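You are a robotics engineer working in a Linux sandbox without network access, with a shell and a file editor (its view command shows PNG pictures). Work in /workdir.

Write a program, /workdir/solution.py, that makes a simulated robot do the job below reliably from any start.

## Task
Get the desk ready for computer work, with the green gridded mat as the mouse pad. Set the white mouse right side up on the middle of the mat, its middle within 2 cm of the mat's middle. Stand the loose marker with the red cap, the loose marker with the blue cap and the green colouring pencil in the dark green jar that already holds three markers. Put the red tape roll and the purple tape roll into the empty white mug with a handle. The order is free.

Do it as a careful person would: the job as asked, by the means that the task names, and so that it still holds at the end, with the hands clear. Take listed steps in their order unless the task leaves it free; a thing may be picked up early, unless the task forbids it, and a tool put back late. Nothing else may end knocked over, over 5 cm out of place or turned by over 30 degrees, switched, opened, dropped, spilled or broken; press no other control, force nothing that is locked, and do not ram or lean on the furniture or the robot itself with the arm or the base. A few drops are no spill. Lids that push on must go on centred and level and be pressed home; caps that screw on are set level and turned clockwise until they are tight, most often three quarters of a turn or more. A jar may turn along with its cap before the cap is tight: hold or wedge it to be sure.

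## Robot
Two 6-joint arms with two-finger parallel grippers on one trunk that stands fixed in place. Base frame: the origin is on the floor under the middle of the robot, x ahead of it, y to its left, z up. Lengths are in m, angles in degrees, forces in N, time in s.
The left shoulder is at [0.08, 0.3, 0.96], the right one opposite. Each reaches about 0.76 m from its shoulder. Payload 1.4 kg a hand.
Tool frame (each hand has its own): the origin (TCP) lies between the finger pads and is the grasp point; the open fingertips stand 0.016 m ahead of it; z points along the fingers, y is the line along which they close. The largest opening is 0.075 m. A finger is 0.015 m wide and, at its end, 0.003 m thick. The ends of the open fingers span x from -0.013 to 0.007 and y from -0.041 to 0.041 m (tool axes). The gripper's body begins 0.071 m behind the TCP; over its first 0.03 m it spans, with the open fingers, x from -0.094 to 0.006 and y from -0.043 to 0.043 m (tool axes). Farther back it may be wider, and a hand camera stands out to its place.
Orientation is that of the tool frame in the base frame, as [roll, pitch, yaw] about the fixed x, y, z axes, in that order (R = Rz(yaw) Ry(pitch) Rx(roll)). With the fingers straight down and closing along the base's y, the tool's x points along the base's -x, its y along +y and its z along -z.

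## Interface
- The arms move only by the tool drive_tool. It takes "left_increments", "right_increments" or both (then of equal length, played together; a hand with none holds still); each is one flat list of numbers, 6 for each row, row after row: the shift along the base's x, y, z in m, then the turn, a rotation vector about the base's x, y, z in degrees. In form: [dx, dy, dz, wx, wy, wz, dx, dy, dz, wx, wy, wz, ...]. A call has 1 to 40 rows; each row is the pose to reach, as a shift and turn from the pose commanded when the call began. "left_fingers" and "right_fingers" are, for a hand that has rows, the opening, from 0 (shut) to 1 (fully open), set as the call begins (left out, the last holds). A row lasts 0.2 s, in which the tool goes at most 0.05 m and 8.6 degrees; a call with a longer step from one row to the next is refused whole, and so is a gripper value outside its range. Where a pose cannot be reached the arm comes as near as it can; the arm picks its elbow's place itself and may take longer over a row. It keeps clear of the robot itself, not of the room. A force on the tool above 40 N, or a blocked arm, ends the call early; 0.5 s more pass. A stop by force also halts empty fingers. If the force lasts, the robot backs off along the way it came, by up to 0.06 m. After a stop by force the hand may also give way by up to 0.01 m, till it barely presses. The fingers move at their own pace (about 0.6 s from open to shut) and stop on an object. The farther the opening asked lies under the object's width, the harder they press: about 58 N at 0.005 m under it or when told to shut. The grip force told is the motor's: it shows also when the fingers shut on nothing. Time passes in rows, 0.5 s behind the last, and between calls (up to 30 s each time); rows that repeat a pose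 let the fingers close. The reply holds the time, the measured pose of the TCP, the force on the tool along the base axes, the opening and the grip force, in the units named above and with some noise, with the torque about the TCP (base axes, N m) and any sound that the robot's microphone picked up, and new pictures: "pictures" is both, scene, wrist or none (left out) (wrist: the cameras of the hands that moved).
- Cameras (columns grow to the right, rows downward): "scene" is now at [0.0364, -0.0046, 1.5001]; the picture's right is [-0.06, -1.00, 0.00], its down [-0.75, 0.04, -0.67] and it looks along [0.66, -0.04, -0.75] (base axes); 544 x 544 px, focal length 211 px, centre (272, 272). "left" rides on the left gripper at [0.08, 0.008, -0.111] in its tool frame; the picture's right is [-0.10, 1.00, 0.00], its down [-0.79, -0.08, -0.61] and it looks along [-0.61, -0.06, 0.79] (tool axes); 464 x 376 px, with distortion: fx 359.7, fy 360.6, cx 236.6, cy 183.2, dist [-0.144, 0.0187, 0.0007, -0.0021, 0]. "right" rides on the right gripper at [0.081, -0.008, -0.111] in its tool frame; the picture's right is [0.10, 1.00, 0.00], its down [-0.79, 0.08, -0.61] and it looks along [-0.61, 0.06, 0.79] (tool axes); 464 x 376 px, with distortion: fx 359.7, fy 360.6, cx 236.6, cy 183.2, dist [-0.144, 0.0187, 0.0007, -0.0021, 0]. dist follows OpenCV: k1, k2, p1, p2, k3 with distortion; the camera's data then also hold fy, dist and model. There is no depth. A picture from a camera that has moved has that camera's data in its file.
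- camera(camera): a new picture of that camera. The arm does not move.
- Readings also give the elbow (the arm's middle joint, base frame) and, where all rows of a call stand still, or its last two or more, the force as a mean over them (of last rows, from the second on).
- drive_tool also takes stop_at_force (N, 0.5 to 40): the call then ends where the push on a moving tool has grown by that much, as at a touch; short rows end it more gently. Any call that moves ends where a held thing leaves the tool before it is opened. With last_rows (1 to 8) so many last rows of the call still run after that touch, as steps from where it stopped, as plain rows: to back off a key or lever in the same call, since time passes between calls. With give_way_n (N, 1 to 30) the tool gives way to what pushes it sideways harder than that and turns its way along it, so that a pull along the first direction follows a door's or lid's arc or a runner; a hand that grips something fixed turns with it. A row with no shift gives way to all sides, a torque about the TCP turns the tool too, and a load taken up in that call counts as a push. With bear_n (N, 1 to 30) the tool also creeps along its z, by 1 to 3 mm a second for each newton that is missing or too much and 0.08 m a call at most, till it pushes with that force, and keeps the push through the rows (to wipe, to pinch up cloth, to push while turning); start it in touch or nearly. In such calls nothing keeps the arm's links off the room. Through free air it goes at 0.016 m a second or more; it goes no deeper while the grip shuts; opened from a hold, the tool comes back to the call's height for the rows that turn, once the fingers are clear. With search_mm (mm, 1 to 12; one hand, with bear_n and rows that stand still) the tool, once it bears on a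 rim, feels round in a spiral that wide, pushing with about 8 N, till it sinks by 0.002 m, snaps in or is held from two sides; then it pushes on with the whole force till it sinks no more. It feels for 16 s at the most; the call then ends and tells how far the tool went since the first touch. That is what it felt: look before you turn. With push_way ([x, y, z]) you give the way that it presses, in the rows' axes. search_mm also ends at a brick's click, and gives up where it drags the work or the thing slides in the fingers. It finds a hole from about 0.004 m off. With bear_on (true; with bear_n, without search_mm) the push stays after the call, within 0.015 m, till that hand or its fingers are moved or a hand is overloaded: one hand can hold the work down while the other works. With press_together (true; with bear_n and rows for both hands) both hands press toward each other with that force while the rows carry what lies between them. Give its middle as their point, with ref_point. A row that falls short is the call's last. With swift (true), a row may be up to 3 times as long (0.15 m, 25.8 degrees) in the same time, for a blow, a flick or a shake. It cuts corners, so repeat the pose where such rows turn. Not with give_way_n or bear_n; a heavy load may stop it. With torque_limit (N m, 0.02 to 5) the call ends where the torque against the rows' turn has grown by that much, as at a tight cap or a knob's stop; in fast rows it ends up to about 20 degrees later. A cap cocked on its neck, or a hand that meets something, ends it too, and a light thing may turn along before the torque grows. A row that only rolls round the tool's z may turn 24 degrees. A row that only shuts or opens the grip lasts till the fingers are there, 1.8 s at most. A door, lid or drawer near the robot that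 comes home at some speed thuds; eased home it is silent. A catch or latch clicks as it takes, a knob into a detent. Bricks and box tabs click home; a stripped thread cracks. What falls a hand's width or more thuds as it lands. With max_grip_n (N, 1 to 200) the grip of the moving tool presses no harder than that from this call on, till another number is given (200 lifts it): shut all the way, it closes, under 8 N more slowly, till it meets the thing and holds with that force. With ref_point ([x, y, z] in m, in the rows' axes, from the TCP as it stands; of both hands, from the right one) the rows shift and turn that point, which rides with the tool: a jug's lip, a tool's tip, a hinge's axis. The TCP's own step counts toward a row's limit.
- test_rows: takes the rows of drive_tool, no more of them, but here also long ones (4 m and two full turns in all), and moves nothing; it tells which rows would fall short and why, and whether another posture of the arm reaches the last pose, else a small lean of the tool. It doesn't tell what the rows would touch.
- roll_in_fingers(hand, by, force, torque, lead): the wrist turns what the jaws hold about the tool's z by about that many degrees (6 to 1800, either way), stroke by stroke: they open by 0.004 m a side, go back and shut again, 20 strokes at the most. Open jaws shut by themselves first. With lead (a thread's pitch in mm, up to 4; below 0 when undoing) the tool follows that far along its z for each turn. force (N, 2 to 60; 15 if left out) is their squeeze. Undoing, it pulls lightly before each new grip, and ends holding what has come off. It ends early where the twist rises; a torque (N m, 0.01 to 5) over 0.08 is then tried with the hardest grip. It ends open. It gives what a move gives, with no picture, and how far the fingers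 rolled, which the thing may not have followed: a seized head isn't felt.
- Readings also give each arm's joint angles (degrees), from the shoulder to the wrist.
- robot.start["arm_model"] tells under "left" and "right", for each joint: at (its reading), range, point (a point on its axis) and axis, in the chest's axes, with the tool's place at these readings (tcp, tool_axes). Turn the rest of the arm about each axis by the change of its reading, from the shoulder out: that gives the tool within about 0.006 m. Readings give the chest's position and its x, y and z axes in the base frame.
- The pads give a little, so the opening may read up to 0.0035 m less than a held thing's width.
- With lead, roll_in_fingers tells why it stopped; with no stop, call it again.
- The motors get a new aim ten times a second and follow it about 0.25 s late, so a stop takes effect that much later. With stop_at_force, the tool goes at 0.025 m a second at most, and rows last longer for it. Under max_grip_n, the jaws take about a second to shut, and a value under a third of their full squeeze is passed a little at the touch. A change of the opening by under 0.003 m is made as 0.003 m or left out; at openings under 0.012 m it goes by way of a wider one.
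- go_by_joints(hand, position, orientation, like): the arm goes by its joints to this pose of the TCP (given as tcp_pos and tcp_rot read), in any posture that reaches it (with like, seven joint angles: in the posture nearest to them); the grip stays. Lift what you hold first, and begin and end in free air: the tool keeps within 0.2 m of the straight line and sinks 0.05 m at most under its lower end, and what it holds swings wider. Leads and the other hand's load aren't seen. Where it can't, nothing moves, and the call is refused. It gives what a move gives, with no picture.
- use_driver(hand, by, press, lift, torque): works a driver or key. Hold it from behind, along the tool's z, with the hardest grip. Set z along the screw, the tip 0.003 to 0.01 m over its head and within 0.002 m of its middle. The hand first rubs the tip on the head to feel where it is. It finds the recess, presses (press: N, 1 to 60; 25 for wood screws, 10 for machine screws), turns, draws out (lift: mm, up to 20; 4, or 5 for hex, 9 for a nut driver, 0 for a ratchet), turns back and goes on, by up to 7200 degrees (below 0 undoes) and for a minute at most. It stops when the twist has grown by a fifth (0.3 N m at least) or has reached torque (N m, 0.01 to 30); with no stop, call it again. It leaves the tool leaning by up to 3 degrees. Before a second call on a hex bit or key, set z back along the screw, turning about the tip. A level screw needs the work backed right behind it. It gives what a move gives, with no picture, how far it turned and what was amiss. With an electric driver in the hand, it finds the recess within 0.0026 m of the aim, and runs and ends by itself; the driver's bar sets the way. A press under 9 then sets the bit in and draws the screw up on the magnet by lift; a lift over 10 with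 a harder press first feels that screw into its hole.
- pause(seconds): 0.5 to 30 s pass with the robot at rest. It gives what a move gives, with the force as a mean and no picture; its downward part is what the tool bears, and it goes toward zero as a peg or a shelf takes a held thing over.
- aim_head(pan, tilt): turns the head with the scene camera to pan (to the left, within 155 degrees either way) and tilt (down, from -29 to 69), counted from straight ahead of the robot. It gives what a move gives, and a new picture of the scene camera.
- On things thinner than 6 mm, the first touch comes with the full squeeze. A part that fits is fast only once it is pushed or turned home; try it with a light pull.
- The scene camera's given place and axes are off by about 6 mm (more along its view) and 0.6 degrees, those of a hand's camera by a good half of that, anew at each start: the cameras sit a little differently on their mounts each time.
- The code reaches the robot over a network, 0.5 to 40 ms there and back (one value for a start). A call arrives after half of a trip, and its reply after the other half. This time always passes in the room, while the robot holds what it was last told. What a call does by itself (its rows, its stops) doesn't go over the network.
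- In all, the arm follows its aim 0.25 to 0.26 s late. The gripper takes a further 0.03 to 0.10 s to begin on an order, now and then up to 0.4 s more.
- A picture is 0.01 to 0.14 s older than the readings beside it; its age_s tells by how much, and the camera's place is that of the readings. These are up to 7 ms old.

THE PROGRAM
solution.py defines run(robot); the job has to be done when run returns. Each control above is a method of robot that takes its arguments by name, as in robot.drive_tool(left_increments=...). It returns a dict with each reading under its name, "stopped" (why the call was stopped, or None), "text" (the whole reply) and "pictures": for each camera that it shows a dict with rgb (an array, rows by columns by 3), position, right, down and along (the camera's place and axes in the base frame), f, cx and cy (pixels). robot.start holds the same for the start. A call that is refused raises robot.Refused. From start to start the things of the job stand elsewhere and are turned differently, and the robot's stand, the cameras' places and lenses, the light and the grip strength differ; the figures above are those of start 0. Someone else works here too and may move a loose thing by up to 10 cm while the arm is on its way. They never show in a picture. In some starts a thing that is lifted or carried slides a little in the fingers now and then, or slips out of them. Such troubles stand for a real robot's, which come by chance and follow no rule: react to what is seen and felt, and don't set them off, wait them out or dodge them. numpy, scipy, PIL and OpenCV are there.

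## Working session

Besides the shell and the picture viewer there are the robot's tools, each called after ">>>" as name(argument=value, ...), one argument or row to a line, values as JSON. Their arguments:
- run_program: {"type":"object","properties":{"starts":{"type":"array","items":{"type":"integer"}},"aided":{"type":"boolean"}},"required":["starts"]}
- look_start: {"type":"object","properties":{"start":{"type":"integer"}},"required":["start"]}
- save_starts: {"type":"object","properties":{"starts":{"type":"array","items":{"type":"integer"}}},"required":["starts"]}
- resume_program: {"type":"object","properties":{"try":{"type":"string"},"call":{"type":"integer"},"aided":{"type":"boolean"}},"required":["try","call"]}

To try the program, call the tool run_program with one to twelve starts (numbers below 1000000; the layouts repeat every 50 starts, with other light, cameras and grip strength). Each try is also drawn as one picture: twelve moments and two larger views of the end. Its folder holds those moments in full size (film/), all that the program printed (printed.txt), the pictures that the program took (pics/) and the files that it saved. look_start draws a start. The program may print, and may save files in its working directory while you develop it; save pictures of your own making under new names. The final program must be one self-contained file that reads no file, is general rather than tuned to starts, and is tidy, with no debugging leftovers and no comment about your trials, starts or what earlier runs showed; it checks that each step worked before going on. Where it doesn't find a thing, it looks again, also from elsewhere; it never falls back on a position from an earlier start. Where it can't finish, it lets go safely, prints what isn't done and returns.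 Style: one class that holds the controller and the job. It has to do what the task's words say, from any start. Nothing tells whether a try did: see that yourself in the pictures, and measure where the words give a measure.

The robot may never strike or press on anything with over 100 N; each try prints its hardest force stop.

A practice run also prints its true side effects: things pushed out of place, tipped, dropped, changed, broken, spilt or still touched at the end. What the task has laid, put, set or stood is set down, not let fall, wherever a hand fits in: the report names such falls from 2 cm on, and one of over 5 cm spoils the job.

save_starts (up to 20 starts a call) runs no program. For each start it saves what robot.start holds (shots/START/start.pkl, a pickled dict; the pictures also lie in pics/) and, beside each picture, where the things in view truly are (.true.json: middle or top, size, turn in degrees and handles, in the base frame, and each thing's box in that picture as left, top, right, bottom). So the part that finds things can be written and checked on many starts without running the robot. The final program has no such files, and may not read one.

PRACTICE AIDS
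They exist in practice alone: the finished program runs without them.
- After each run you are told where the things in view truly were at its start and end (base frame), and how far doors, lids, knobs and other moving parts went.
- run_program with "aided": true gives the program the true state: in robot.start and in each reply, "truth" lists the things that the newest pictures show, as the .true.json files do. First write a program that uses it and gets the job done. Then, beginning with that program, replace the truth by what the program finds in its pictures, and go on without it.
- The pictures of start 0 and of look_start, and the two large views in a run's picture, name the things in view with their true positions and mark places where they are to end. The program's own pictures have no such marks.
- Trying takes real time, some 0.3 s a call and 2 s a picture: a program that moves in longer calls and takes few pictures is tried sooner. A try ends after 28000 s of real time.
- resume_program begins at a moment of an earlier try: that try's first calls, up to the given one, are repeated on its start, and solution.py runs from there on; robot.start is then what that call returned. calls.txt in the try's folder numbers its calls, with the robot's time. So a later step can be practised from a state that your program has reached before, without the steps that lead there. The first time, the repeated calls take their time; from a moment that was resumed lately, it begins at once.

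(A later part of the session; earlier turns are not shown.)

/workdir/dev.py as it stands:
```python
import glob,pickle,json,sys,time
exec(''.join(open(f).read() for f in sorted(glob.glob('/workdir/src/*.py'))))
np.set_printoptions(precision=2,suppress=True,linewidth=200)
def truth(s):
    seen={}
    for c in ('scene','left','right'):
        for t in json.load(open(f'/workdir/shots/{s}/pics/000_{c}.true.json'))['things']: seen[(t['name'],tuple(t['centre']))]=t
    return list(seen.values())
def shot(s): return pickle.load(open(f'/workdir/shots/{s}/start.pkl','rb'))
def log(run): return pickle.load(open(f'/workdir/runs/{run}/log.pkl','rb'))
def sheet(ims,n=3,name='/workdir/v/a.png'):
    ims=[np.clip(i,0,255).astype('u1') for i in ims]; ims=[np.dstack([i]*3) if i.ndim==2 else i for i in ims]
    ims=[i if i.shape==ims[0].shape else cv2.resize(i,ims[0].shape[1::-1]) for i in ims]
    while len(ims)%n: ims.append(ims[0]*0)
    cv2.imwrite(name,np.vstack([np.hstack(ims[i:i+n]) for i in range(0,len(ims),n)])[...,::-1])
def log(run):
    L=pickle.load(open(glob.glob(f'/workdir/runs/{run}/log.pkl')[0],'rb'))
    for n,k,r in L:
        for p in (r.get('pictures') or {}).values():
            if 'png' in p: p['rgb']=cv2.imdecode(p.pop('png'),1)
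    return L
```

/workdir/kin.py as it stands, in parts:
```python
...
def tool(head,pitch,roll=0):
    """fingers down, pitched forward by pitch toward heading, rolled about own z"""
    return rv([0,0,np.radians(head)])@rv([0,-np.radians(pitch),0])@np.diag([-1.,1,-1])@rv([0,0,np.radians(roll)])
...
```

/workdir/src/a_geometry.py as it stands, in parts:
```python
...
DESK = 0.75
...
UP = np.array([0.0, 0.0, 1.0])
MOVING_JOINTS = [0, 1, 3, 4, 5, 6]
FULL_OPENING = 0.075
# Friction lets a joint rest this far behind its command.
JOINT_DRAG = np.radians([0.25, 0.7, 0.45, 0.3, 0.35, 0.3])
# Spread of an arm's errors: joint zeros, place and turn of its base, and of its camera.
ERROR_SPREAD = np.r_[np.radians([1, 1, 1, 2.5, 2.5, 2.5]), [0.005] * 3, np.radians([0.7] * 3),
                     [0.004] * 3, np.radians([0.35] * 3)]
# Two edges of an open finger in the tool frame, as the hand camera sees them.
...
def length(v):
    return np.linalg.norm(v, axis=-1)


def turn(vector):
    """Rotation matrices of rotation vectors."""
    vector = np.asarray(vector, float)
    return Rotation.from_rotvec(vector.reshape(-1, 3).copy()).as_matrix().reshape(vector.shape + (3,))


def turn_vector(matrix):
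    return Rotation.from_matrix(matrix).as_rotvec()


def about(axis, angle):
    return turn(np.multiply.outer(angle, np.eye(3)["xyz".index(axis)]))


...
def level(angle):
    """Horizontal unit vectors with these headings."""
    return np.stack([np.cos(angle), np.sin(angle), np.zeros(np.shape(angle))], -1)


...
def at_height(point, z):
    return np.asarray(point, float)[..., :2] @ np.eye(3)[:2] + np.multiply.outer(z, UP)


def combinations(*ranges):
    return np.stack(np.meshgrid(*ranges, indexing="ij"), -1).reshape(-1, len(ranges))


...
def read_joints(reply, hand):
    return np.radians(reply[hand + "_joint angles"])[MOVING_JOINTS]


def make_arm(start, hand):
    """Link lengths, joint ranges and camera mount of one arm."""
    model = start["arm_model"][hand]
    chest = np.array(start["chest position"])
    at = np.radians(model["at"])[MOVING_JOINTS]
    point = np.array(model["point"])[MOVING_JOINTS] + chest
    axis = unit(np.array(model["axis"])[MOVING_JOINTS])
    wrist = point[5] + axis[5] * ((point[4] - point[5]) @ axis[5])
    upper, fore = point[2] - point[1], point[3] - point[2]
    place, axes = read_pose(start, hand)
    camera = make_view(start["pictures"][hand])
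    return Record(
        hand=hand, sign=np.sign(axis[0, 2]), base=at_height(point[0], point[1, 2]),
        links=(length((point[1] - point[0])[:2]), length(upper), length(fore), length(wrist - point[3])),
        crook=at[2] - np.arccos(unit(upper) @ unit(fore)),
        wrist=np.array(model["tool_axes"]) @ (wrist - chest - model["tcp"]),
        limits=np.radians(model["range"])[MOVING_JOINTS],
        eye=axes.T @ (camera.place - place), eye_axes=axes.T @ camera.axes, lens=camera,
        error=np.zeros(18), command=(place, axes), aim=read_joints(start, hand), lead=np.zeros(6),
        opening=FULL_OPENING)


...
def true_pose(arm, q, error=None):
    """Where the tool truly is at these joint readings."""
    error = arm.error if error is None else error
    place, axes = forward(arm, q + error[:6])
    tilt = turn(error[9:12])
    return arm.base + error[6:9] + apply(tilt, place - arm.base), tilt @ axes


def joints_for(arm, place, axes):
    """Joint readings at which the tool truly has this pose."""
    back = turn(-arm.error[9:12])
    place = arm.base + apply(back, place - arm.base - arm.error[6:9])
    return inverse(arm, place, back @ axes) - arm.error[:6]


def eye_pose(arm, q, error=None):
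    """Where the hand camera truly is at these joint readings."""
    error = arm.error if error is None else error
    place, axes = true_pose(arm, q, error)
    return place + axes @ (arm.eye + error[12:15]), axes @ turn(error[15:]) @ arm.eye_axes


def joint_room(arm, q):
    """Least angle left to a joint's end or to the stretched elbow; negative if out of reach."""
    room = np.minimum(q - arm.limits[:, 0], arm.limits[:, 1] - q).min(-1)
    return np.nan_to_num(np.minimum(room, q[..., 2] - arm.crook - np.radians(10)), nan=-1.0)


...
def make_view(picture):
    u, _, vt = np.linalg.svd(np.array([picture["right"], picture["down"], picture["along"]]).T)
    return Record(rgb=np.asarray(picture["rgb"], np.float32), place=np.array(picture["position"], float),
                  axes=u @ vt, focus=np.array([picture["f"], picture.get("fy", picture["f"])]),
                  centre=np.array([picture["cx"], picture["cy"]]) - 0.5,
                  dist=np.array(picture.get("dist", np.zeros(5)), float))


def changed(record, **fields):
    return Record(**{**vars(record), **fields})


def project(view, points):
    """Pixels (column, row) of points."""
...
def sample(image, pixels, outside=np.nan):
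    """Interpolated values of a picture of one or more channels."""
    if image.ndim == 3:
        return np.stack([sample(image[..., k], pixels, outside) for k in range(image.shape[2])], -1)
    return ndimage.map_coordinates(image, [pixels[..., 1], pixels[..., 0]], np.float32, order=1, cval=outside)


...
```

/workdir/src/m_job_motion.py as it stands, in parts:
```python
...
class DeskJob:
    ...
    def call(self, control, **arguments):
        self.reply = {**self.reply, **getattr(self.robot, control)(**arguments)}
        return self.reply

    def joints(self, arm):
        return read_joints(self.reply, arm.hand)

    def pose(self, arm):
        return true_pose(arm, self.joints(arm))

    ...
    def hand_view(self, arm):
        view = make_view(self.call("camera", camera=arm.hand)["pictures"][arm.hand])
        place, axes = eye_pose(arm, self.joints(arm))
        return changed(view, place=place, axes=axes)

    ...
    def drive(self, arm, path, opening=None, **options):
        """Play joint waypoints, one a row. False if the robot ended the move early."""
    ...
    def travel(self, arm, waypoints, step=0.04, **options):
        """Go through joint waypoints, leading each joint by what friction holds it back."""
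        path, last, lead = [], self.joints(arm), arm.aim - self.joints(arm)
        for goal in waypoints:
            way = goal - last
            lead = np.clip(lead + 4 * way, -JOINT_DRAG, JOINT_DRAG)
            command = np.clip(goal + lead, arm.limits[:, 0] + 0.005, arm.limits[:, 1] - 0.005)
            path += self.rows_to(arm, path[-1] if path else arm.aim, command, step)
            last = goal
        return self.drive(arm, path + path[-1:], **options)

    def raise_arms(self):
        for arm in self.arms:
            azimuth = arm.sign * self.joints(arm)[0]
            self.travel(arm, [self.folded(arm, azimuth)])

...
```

```bash
cd /workdir && cat $(ls -d runs/* | tail -1)/dbg.txt | cut -c1-220
```

```text
[13] mat [0.477 0.04  1.57 ] [{'name': 'craft mat', 'centre': [0.48, 0.04, 0.751], 'size': [0.26, 0.19, 0.002], 'yaw': 90.0, 'tilt': 0, 'foot_top_z': [0.75, 0.752]}] [-0.002  0.003 -0.    -0.01   0.002  0.009]
[30] left 8 [-0.208  0.048  1.203 -0.537 -0.704  0.206 -0.854  0.559  0.603  0.89  -1.232  0.146  0.187  0.641 -0.717 -0.092 -0.048 -0.151] [[ 0.158 -2.449  0.989  1.773 -0.737  0.422 -0.392  1.184]
 [-3.544 -0.303  1.171  2.725 -0.332  0.108  0.174  0.141]
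 [-0.99  -1.233  1.098  1.938 -0.006  0.033 -1.479  0.69 ]]
[47] right 8 [ 0.137  0.016  0.199 -0.601  0.415 -0.064 -2.168  0.341  0.546 -1.147 -0.692  0.096 -0.388  0.165  0.825 -0.61   0.395  0.205] [[-2.275  0.669 -0.395  0.875 -0.166 -1.095  0.354  0.274]
 [ 2.836 -0.123 -1.355 -0.987  0.325  1.839  1.04  -0.534]
 [ 1.101 -0.475 -1.528  1.211  0.609 -0.617 -0.186  0.143]]
[49] [0, 0, 0] err [-1.  -0.5 -1.7] way [  0.1   3.9   5.5 -10.    0.1   0.2] lag [ 0.21  0.75 -0.02  0.11  0.19  0.35] [-1.0, 0.2, 1.2]
[50] [0, 0, -20] err [-1.6  0.2 -2.3] way [ 0.   2.1  1.6 -3.7 -0.1  0.1] lag [ 0.22  0.55  0.06  0.01 -0.09  0.3 ] [-1.2, 0.4, 1.2]
[51] [0, 0, -5] err [-0.2  0.4 -1.7] way [ 0.   0.4  0.1 -0.7  0.3  0. ] lag [0.17 0.5  0.27 0.   0.31 0.31] [0.1, -0.4, 1.2]
[52] [0, 0, -2] err [ 0.2 -1.6 -1.2] way [-0.1  0.   0.1 -0.1 -0.   0. ] lag [-0.03  0.51  0.31 -0.2  -0.08  0.11] [-0.9, 0.4, 1.8]
[53] [0, 0, 2] err [-0.7  0.9  0. ] way [ 0.1 -0.3 -0.3  0.5 -0.2 -0.2] lag [ 0.17 -0.8  -0.27  0.   -0.19 -0.29] [2.0, 0.8, -0.9]
[54] [3, 0, 0] err [ 0.7 -0.9 -0. ] way [-0.2  0.4 -0.7  0.   0.1 -0.1] lag [-0.18  0.63 -0.3  -0.07  0.13 -0.13] [-4.7, -1.7, 0.8]
[55] [0, 3, 0] err [ 1.  -0.5 -1.6] way [ 0.5  0.1 -0.1 -0.  -0.1  0.6] lag [ 0.45  0.41 -0.48  0.31  0.08  0.48] [-3.1, -1.6, 1.0]
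[56] [-3, 0, 0] err [-0.9 -0.7 -3.1] way [ 0.3 -0.8  0.8  0.1  0.3  0.3] lag [ 0.2  -1.13  0.45  0.29  0.11  0.43] [3.8, 1.0, -1.6]
[57] [0, -2, 0] err [-0.6  0.  -2. ] way [-0.3 -0.5  0.2 -0.1 -0.3 -0.2] lag [-0.29 -1.04  0.54 -0.06 -0.36 -0.13] [3.7, 2.2, -1.1]
[58] [0, 0, 10] err [-1.5 -0.2 -2.4] way [-0.1 -1.4 -0.9  2.  -0.   0. ] lag [-0.21 -0.92 -0.72  0.46 -0.16 -0.01] [-0.8, 0.6, -2.4]
[59] [10, 10, 0] err [-1.1 -0.6 -1.9] way [ 0.9  2.2 -4.1  1.5  0.4  0.9] lag [ 0.2   0.61 -0.7   0.37  0.16  0.11] [-3.5, -1.7, -0.6]
[60] [0, 0, -30] err [-1.2 -0.1 -0.9] way [ 0.   3.2  2.4 -5.8 -0.2 -0.1] lag [ 0.17  0.48  0.7  -0.81 -0.42 -0.12] [0.4, -0.3, 1.7]
[61] [0, 0, 30] err [0.9 0.1 0.4] way [-0.2 -3.5 -2.4  5.4 -0.1  0.1] lag [-0.1  -0.89 -0.1   0.07 -0.04  0.21] [0.5, 0.5, -1.7]
[62] after pause [1.5 0.4 0.9]
[65] [0, 0, 0] err [-0.5  1.  -1.7] way [ -0.1   1.4   9.1 -11.    0.    0.2] lag [-0.06  0.74  0.05 -0.01  0.13  0.09] [-0.8, -0.2, 0.9]
[66] [0, 0, -20] err [-0.7 -1.8  0. ] way [ 0.1  1.2  2.6 -3.9 -0.2 -0.2] lag [ 0.04  0.59  1.   -1.21 -0.41 -0.29] [0.7, 0.0, 1.4]
[67] [0, 0, -5] err [-0.3  0.9 -0.6] way [-0.2  0.2  1.3 -2.  -0.   0. ] lag [-0.15  0.62  0.8  -1.05 -0.3  -0.24] [-0.3, -0.3, 2.1]
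[68] [0, 0, -2] err [-0.9 -1.5 -2.5] way [ 0.1  0.1  0.6 -1.2  0.1  0. ] lag [ 0.04  0.46  0.68 -0.86 -0.12  0.02] [1.2, 0.5, 2.1]
[69] [0, 0, 2] err [-0.6  0.8 -4.3] way [-0.2 -0.4 -0.  -0.2 -0.   0.2] lag [-0.15 -0.98  0.2  -0.25 -0.15  0.41] [0.7, -0.4, -0.9]
[70] [3, 0, 0] err [-0.1 -0.2  2.5] way [-0.   0.3 -1.1  0.3  0.1  0.1] lag [-0.2   0.55 -0.28  0.03  0.05 -0.04] [-4.4, 0.5, -0.6]
[71] [0, 3, 0] err [ 0.5  0.4 -1.5] way [-0.4  0.1  0.4 -0.4 -0.4 -0.5] lag [-0.13  0.46  0.57 -0.35 -0.12 -0.31] [0.6, -1.0, 1.8]
[72] [-3, 0, 0] err [-0.1 -0.6 -4.7] way [ 0.2 -0.8  1.  -0.3  0.3  0. ] lag [ 0.17 -1.24  0.65 -0.63  0.37  0.06] [4.4, -0.6, -1.1]
[73] [0, -2, 0] err [ 0.1  0.4 -3.1] way [ 0.2 -0.4  0.  -0.3  0.2  0.4] lag [ 0.22 -1.03  0.49 -0.38  0.09  0.25] [5.3, -0.8, -0.1]
[74] [0, 0, 10] err [ 0.  -0.1 -4.5] way [-0.  -1.  -1.4  2.  -0.3 -0.1] lag [ 0.07 -1.08 -0.75  0.7  -0.13  0.07] [0.8, -0.1, -3.3]
[75] [10, 10, 0] err [ 0.   0.9 -1.8] way [-1.5  1.1 -2.5  1.1 -1.2 -0.7] lag [-0.18  0.55 -0.44  0.19 -0.43 -0.39] [-6.0, 0.9, -0.4]
[76] [0, 0, -30] err [-1.3 -0.9 -1.2] way [ 0.1  1.9  4.1 -6.3 -0.  -0.1] lag [ 0.17  0.75  0.3  -0.46 -0.18 -0.16] [-0.4, -0.1, 2.0]
[77] [0, 0, 30] err [ 0.4  0.5 -0.6] way [-0.1 -2.1 -4.2  6.   0.1  0.1] lag [-0.18 -0.75 -0.64  0.69  0.35  0.18] [1.3, -1.5, -1.6]
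[78] after pause [ 0.8  1.4 -0.2]
[80] [ 10.089  -3.683 120.499  10.895  26.88  -73.851] 0.21100918080011138
```

```bash
cd /workdir && cat > an7.py <<'E'
from dev import *
L=log('005_start2'); arms,mat,he,n0=pickle.load(open('runs/005_start2/state.pkl','rb')); l,r=arms
ims=[];V=[]
for i in range(81,len(L)):
    if L[i][0]=='camera':
        rp=L[i-1][2]; v=make_view(L[i][2]['pictures']['right']); p,R=eye_pose(r,read_joints(rp,'right')); v=changed(v,place=p,axes=R)
        t,T=true_pose(l,read_joints(rp,'left')); V.append((v,t,T,rp['left_grip_width']))
        im=(255*(v.rgb/255)**.7).astype('u1').copy()
        for k,c in enumerate(((255,0,0),(0,255,0),(0,0,255))):
            a,b=project(v,np.array([t,t+.03*T[:,k]])).round().astype(int); cv2.line(im,tuple(a),tuple(b),c,1)
        ims.append(im)
sheet([ims[i] for i in(0,1,3,5,7,8,9,10,12)])
pickle.dump(V,open('v/shape.pkl','wb'))
E
python3 an7.py
```

```text
(no output)
```

View /workdir/v/a.png

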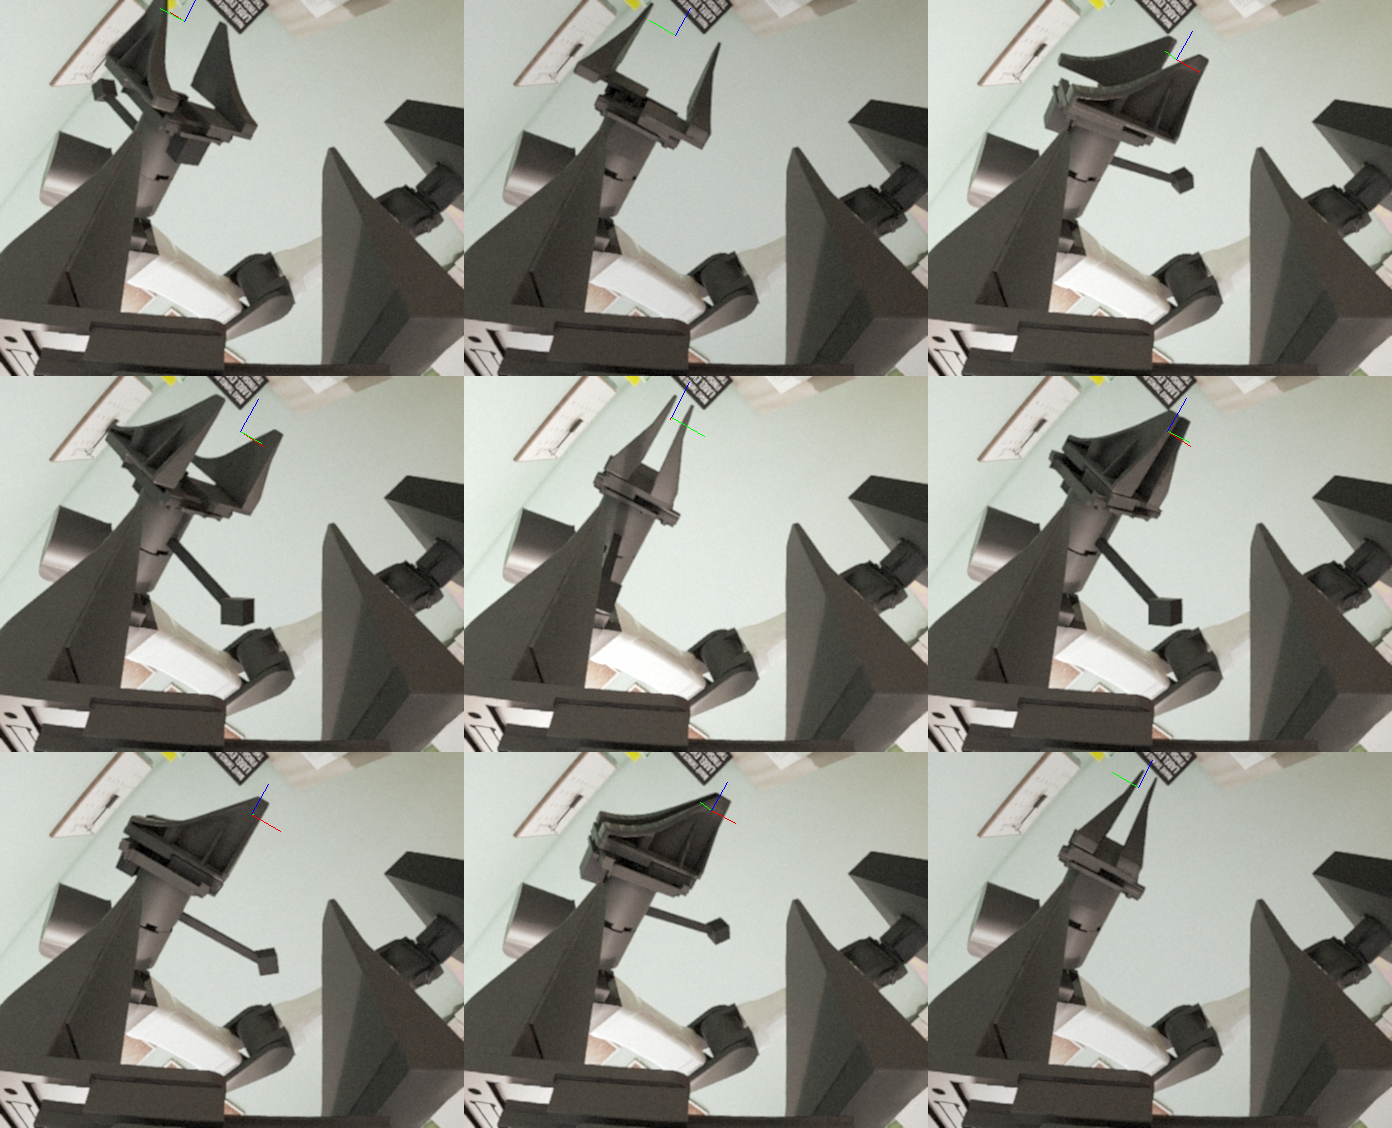

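```bash
cd /workdir && cat > an8.py <<'E'
from dev import *
V=pickle.load(open('v/shape.pkl','rb')); s=.002
xs=np.arange(-.12,.12,s); ys=np.arange(-.09,.09,s); zs=np.arange(-.2,.03,s)
G=combinations(xs,ys,zs); ims=[]
for sub in(V[:7],V[7:]):
    occ=np.ones(len(G),bool)
    for v,t,T,w in sub:
        g=sample(v.rgb[...,1],project(v,t+G[occ]@T.T),0.); occ[occ]=g<105
    occ=occ.reshape(len(xs),len(ys),len(zs))
    for ax,tk in((1,xs),(0,ys)):
        im=255-np.clip(occ.sum(ax).T*3+60*occ.any(ax).T,0,255); im=cv2.resize(im.astype('u1'),None,fx=5,fy=5,interpolation=0); im=np.dstack([im]*3).copy()
        for x in np.arange(-.12,.121,.02):
            u=int((x-tk[0])/s*5+2); cv2.line(im,(u,0),(u,999),(255,120,120) if abs(x)>1e-6 else (255,0,0)); cv2.putText(im,'%d'%round(x*1000),(u,570),0,.35,(0,0,255))
        for z in np.arange(-.2,.021,.02):
            u=int((z-zs[0])/s*5+2); cv2.line(im,(0,u),(999,u),(255,120,120) if abs(z)>1e-6 else (255,0,0)); cv2.putText(im,'%d'%round(z*1000),(0,u),0,.35,(0,0,255))
        ims.append(im)
cv2.imwrite('v/a.png',np.hstack([ims[1],ims[2],ims[3]])[...,::-1])
E
python3 an8.py
```

```text
(no output)
```

View /workdir/v/a.png

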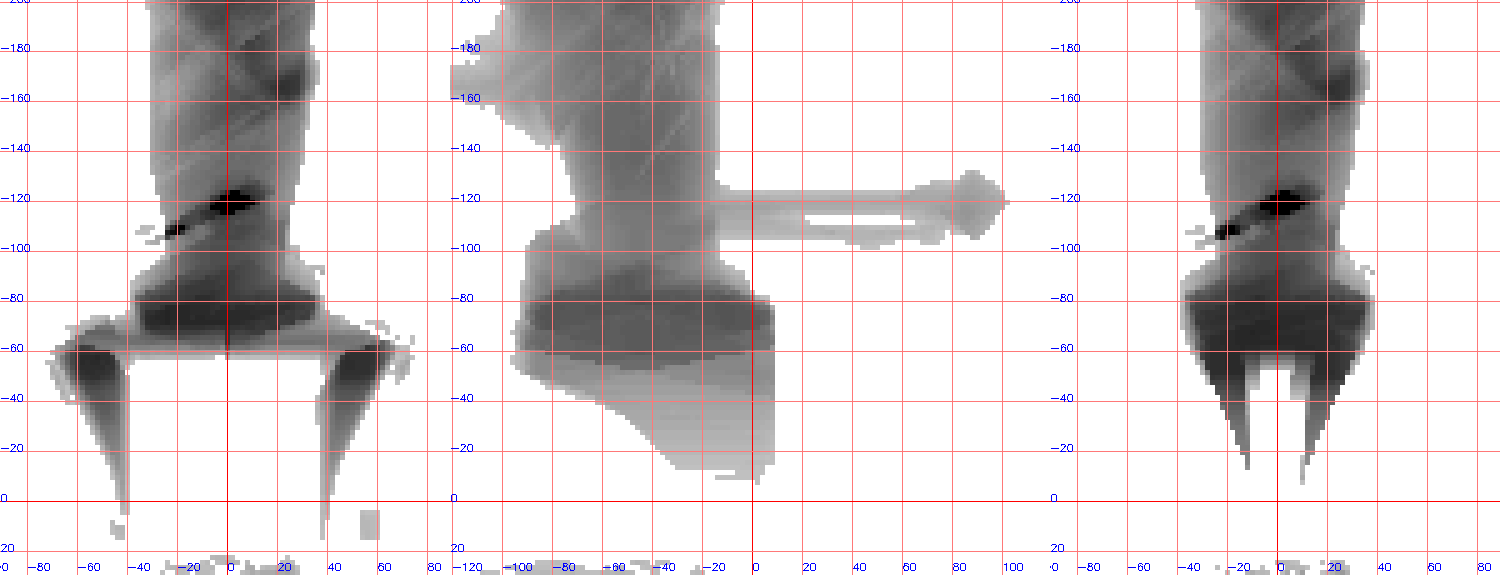

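```bash
cd /workdir
python3 - <<'E'
s=open('src/a_geometry.py').read()
s=s.replace('''# Friction lets a joint rest this far behind its command.
JOINT_DRAG = np.radians([0.25, 0.7, 0.45, 0.3, 0.35, 0.3])''','''# Friction lets a joint rest this far behind its command, going down and going up in angle.
JOINT_DRAG = np.radians([[-0.2, -0.95, -0.5, -0.45, -0.3, -0.25], [0.2, 0.55, 0.5, 0.3, 0.25, 0.3]])''')
s=s.replace('''FULL_OPENING = 0.075
''','''FULL_OPENING = 0.075
# A finger from tip to root: tool z, tool x of its flared edge, thickness.
FINGER_PROFILE = np.array([[16, -5, 3], [2, -16, 5], [-9, -26, 7.5], [-16, -32, 9.5], [-31, -45, 16],
                           [-40, -60, 20], [-50, -92, 25]]) / 1000
FINGER_BACK = 0.007
''')
s=s.replace(", lead=np.zeros(6),\n        opening=FULL_OPENING)",",\n        opening=FULL_OPENING, load=np.zeros((0, 4)))")
open('src/a_geometry.py','w').write(s)
s=open('src/m_job_motion.py').read()
s=s.replace("-JOINT_DRAG, JOINT_DRAG)","*JOINT_DRAG)")
s=s.replace('''        view = make_view(self.call("camera", camera=arm.hand)["pictures"][arm.hand])
''','''        self.drive(arm, [arm.aim], pictures="wrist")
        view = make_view(self.reply["pictures"][arm.hand])
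''')
s=s.replace('''    def raise_arms(self):''','''    def settle(self, arm, goal, tolerance=0.0015):
        """Nudge the command until the tool rests at the goal."""
        for _ in range(3):
            if length(true_pose(arm, goal)[0] - self.pose(arm)[0]) < tolerance:
                break
            gap, lead = goal - self.joints(arm), arm.aim - self.joints(arm)
            breakaway = np.where(gap > 0, np.maximum(lead, 0.7 * JOINT_DRAG[1]), np.minimum(lead, 0.7 * JOINT_DRAG[0]))
            command = np.where(np.abs(gap) > np.radians(0.1), goal + breakaway, arm.aim)
            if not self.drive(arm, [command] * 2):
                raise RuntimeError("the arm was stopped")

    def slide(self, arm, place, axes=None, step=0.02, **options):
        """Move the tool along a straight line; returns the joints at its end."""
        start, start_axes = self.pose(arm)
        path = straight(arm, start, start_axes, place, start_axes if axes is None else axes, step)
        if np.isnan(path).any() or not self.travel(arm, path, 1.5 * step, **options):
            raise RuntimeError("a straight move could not be finished")
        return path[-1]

    def move(self, arm, goal, solids, step=0.04, **options):
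        """Go to a posture round the solids and the other arm."""
        path = find_path(arm, self.joints(arm), goal, solids + self.other_arm(arm))
        if path is None or not self.travel(arm, path, step, **options):
            raise RuntimeError("a move could not be finished")

    def other_arm(self, arm):
        other = self.other(arm)
        return [Record(spheres=np.c_[arm_spheres(other, self.joints(other), other.opening, False)])]

    def other(self, arm):
        return self.arms[arm is self.arms[0]]

    def raise_arms(self):''')
open('src/m_job_motion.py','w').write(s)
E
cat > src/c_space.py <<'E'
# ---------------------------------------------------------------- free space

def post(place, radius, height):
    """An upright cylinder on the desk."""
    return block(place, 0.0, (0.0, 0.0), height, radius)


def block(place, yaw, half, height, radius=0.0):
    """An upright box on the desk, its corners rounded by radius."""
    return Record(place=at_height(place, 0.0), axes=about("z", yaw), half=np.array(half), radius=radius,
                  top=DESK + height)


def distance_to(solid, points):
    if hasattr(solid, "spheres"):
        return np.min([length(points - ball[:3]) - ball[3] for ball in solid.spheres], 0)
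    beyond = np.abs((points - solid.place) @ solid.axes[:, :2]) - solid.half
    aside = length(np.maximum(beyond, 0)) + np.minimum(beyond.max(-1), 0) - solid.radius
    above = points[..., 2] - solid.top
    return np.hypot(np.maximum(aside, 0), np.maximum(above, 0)) + np.minimum(np.maximum(aside, above), 0)


def finger_points(opening, levels):
    """Points on the four long edges of both fingers, in the tool frame."""
    flare, thickness = (np.interp(-levels, -FINGER_PROFILE[:, 0], FINGER_PROFILE[:, k]) for k in (1, 2))
    return np.concatenate([np.c_[x + 0 * levels, side * (opening / 2 + y * thickness), levels]
                           for x, y in ((FINGER_BACK, 0), (FINGER_BACK, 1), (flare, 0), (flare, 0.8))
                           for side in (1, -1)])


def arm_spheres(arm, q, opening, fine=True):
    """Centres and radii of spheres that cover the hand and the forearm; fine adds fingers and load."""
    wide = max(0.026, opening / 2 + 0.012)
    balls = [[x, y, -0.069, 0.021] for x in (-0.079, -0.044, -0.007) for y in (-wide, wide)]
    balls += [[-0.044, 0, z, 0.036] for z in (-0.09, -0.13, -0.17)]
    balls += [[0.087, arm.eye[1], -0.12, 0.018], [0.055, arm.eye[1], -0.12, 0.011], [0.025, 0, -0.12, 0.012]]
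    if fine:
        fingers = finger_points(opening, FINGER_PROFILE[[0, 2, 4, 6], 0])
        balls = np.r_[balls, np.c_[fingers, np.repeat([[0.0, 0.002, 0.003, 0.004]], 8, 0).ravel()], arm.load]
    else:
        balls = np.r_[balls, [[-0.01, y * opening / 2, z, 0.025] for y in (-1, 1) for z in (0.0, -0.035)]]
    place, axes = true_pose(arm, q)
    centres = place[..., None, :] + balls[:, :3] @ np.swapaxes(axes, -1, -2)
    wrist = place + axes @ arm.wrist
    out, lean = level(arm.sign * q[..., 0]), np.pi - q[..., 1:4].sum(-1, keepdims=True)
    knuckle = wrist - arm.links[3] * (out * np.sin(lean) - UP * np.cos(lean))
    motor = wrist + 0.06 * (out * np.cos(lean) + UP * np.sin(lean))
    elbow = arm.base + out * (arm.links[0] + arm.links[1] * np.sin(q[..., 1:2])) + UP * arm.links[1] * np.cos(q[..., 1:2])
    links = np.stack([motor] + [knuckle + share * (elbow - knuckle) for share in (0, 0.33, 0.67, 1)], -2)
    return np.concatenate([centres, links], -2), np.r_[balls[:, 3], 0.045, 0.052, 0.045, 0.045, 0.06]


def clearance(arm, q, solids, opening=None, desk_slack=0.0):
    """Least gap between the arm with its load and the solids or the desk; -1 out of reach."""
    reachable = joint_room(arm, q) > 0
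    centres, radii = arm_spheres(arm, q[reachable], arm.opening if opening is None else opening)
    gaps = centres[..., 2] - DESK + desk_slack * (radii < 0.008)
    for solid in solids:
        gaps = np.minimum(gaps, distance_to(solid, centres))
    result = np.full(reachable.shape, -1.0)
    result[reachable] = (gaps - radii).min(-1)
    return result


def straight(arm, start, start_axes, goal, goal_axes, step):
    """Joint waypoints along a straight line of the tool."""
    swing = turn_vector(goal_axes @ start_axes.T)
    count = int(np.ceil(max(length(goal - start), 0.25 * length(swing), 1e-6) / step))
    share = np.arange(1, count + 1)[:, None] / count
    return joints_for(arm, start + share * (goal - start), turn(share * swing) @ start_axes)


def find_path(arm, start, goal, solids, margin=0.015):
    """Short joint waypoints to the goal that keep a margin, or None."""
    inside = np.clip(start, arm.limits[:, 0] + 1e-3, arm.limits[:, 1] - 1e-3)
    inside[2] = max(inside[2], arm.crook + np.radians(10.1))
    ends = np.array([inside, goal])
    end_places, end_gaps = true_pose(arm, ends)[0], clearance(arm, ends, solids)

    def free(routes):
        q = np.concatenate([np.linspace(routes[:, k], routes[:, k + 1], 14, axis=1)
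                            for k in range(routes.shape[1] - 1)], 1)
        away = length(true_pose(arm, q)[0][:, :, None] - end_places)
        needed = np.minimum((end_gaps - 0.003 + 0.1 * away).min(-1), margin)
        return (clearance(arm, q, solids) >= needed).all(1)

    if free(np.linspace(*ends, 3)[None])[0]:
        return [goal]
    random = np.random.default_rng(0)
    for spread in (0.05, 0.1, 0.2, 0.3, 0.45, 0.6):
        shares = np.sort(random.uniform(-0.1, 1.1, (150, 2, 1)), 1)
        vias = inside + shares * (goal - inside) + spread * random.normal(size=(150, 2, 6))
        vias[..., 1] -= spread * random.uniform(0, 1, (150, 1))
        routes = np.concatenate([np.broadcast_to(inside, (150, 1, 6)), vias, np.broadcast_to(goal, (150, 1, 6))], 1)
        routes = routes[(joint_room(arm, vias) > 0.03).all(1)]
        routes = routes[free(routes)] if len(routes) else routes
        if len(routes):
            return list(routes[np.argmin(length(np.diff(routes, axis=1) * [2, 3, 2, 1, 1, 0.5]).sum(1)), 1:])
    return None


E
cat > an9.py <<'E'
from dev import *
# how deep can a wall-held roll go into the mug (inner radius Rin)?
lv=np.arange(.016,-.0501,-.002)
for Rin in(.034,.036):
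  for bite in(.008,.013):
    F=finger_points(.010,lv); res=[]
    for g in(0,10,20,30):   # lean at pick-up, camera side down
        n=np.array([np.sin(np.radians(g)),0,np.cos(np.radians(g))]) # roll axis (down) in the tool frame
        low=(F@n).max(); c=np.array([.001,0,.016]); c=c+n*(low-c@n-bite+.0075)+[0,.0185,0]
        e=np.cross([0,1,0],n); t=np.linspace(0,6.28,24)[:,None]; ring=np.concatenate([c+.023*(np.cos(t)*e+np.sin(t)*[0,1,0])+s*.0075*n for s in(1,-1)])
        for b in(0,10,20,30,40,50):
            best=(0,)
            for a in(0,10,15,20,25,30):
                R=about('x',-np.radians(b))@about('y',-np.radians(a)); 
                if (R@[0,1,0])[2]<0: R=about('x',np.radians(b))@about('y',-np.radians(a))
                P=F@R.T; Rg=ring@R.T; cc=R@c; M=cc[:2]+combinations(*[np.arange(-.014,.0141,.001)]*2)
                ok=length(Rg[None,:,:2]-M[:,None]).max(1)<Rin; M=M[ok]
                out=length(P[None,:,:2]-M[:,None])>Rin; rim=np.where(out,P[:,2],-.05).max(1); k=np.argmin(rim)
                best=max(best,(round((cc[2]-rim[k])*1000),round((Rg[:,2].max()-rim[k])*1000),a))
            res.append(f'b{b}:{best}')
        print(Rin,bite,'g',g,*res[-6:])
E
python3 an9.py
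```

```text
0.034 0.008 g 0 b0:(44, 57, 15) b10:(55, 71, 20) b20:(54, 70, 15) b30:(45, 64, 15) b40:(37, 58, 15) b50:(29, 52, 10)
0.034 0.008 g 10 b0:(45, 54, 15) b10:(56, 69, 20) b20:(55, 71, 20) b30:(46, 64, 15) b40:(38, 58, 10) b50:(30, 52, 10)
0.034 0.008 g 20 b0:(46, 55, 15) b10:(58, 70, 15) b20:(55, 70, 15) b30:(47, 65, 15) b40:(39, 59, 10) b50:(30, 53, 10)
0.034 0.008 g 30 b0:(47, 60, 15) b10:(58, 72, 15) b20:(57, 73, 20) b30:(48, 67, 15) b40:(39, 60, 10) b50:(30, 53, 10)
0.034 0.013 g 0 b0:(39, 52, 15) b10:(51, 65, 15) b20:(51, 70, 25) b30:(41, 60, 20) b40:(34, 55, 15) b50:(27, 49, 10)
0.034 0.013 g 10 b0:(40, 49, 15) b10:(51, 64, 20) b20:(50, 65, 15) b30:(42, 60, 15) b40:(34, 55, 15) b50:(27, 50, 10)
0.034 0.013 g 20 b0:(41, 50, 15) b10:(52, 64, 15) b20:(51, 66, 15) b30:(43, 61, 15) b40:(36, 56, 10) b50:(28, 50, 10)
0.034 0.013 g 30 b0:(42, 55, 15) b10:(53, 68, 15) b20:(52, 69, 15) b30:(44, 63, 15) b40:(36, 58, 10) b50:(28, 51, 10)
0.036 0.008 g 0 b0:(50, 63, 15) b10:(60, 76, 20) b20:(60, 78, 25) b30:(48, 67, 15) b40:(39, 60, 15) b50:(30, 53, 10)
0.036 0.008 g 10 b0:(51, 61, 15) b10:(61, 74, 20) b20:(63, 79, 25) b30:(49, 67, 15) b40:(39, 60, 15) b50:(31, 53, 10)
0.036 0.008 g 20 b0:(52, 62, 15) b10:(62, 74, 25) b20:(62, 77, 25) b30:(50, 68, 10) b40:(40, 61, 10) b50:(31, 54, 10)
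0.036 0.008 g 30 b0:(53, 66, 15) b10:(63, 76, 20) b20:(63, 78, 25) b30:(50, 70, 10) b40:(41, 62, 10) b50:(31, 54, 10)
0.036 0.013 g 0 b0:(45, 58, 15) b10:(55, 72, 25) b20:(58, 76, 25) b30:(47, 67, 25) b40:(36, 56, 10) b50:(28, 50, 10)
0.036 0.013 g 10 b0:(46, 56, 15) b10:(56, 70, 25) b20:(58, 75, 25) b30:(48, 66, 20) b40:(36, 57, 15) b50:(28, 51, 10)
0.036 0.013 g 20 b0:(47, 57, 15) b10:(57, 69, 20) b20:(57, 72, 25) b30:(48, 66, 20) b40:(37, 58, 10) b50:(29, 51, 10)
0.036 0.013 g 30 b0:(48, 61, 15) b10:(58, 71, 20) b20:(60, 75, 25) b30:(46, 66, 10) b40:(38, 59, 10) b50:(29, 52, 10)
```

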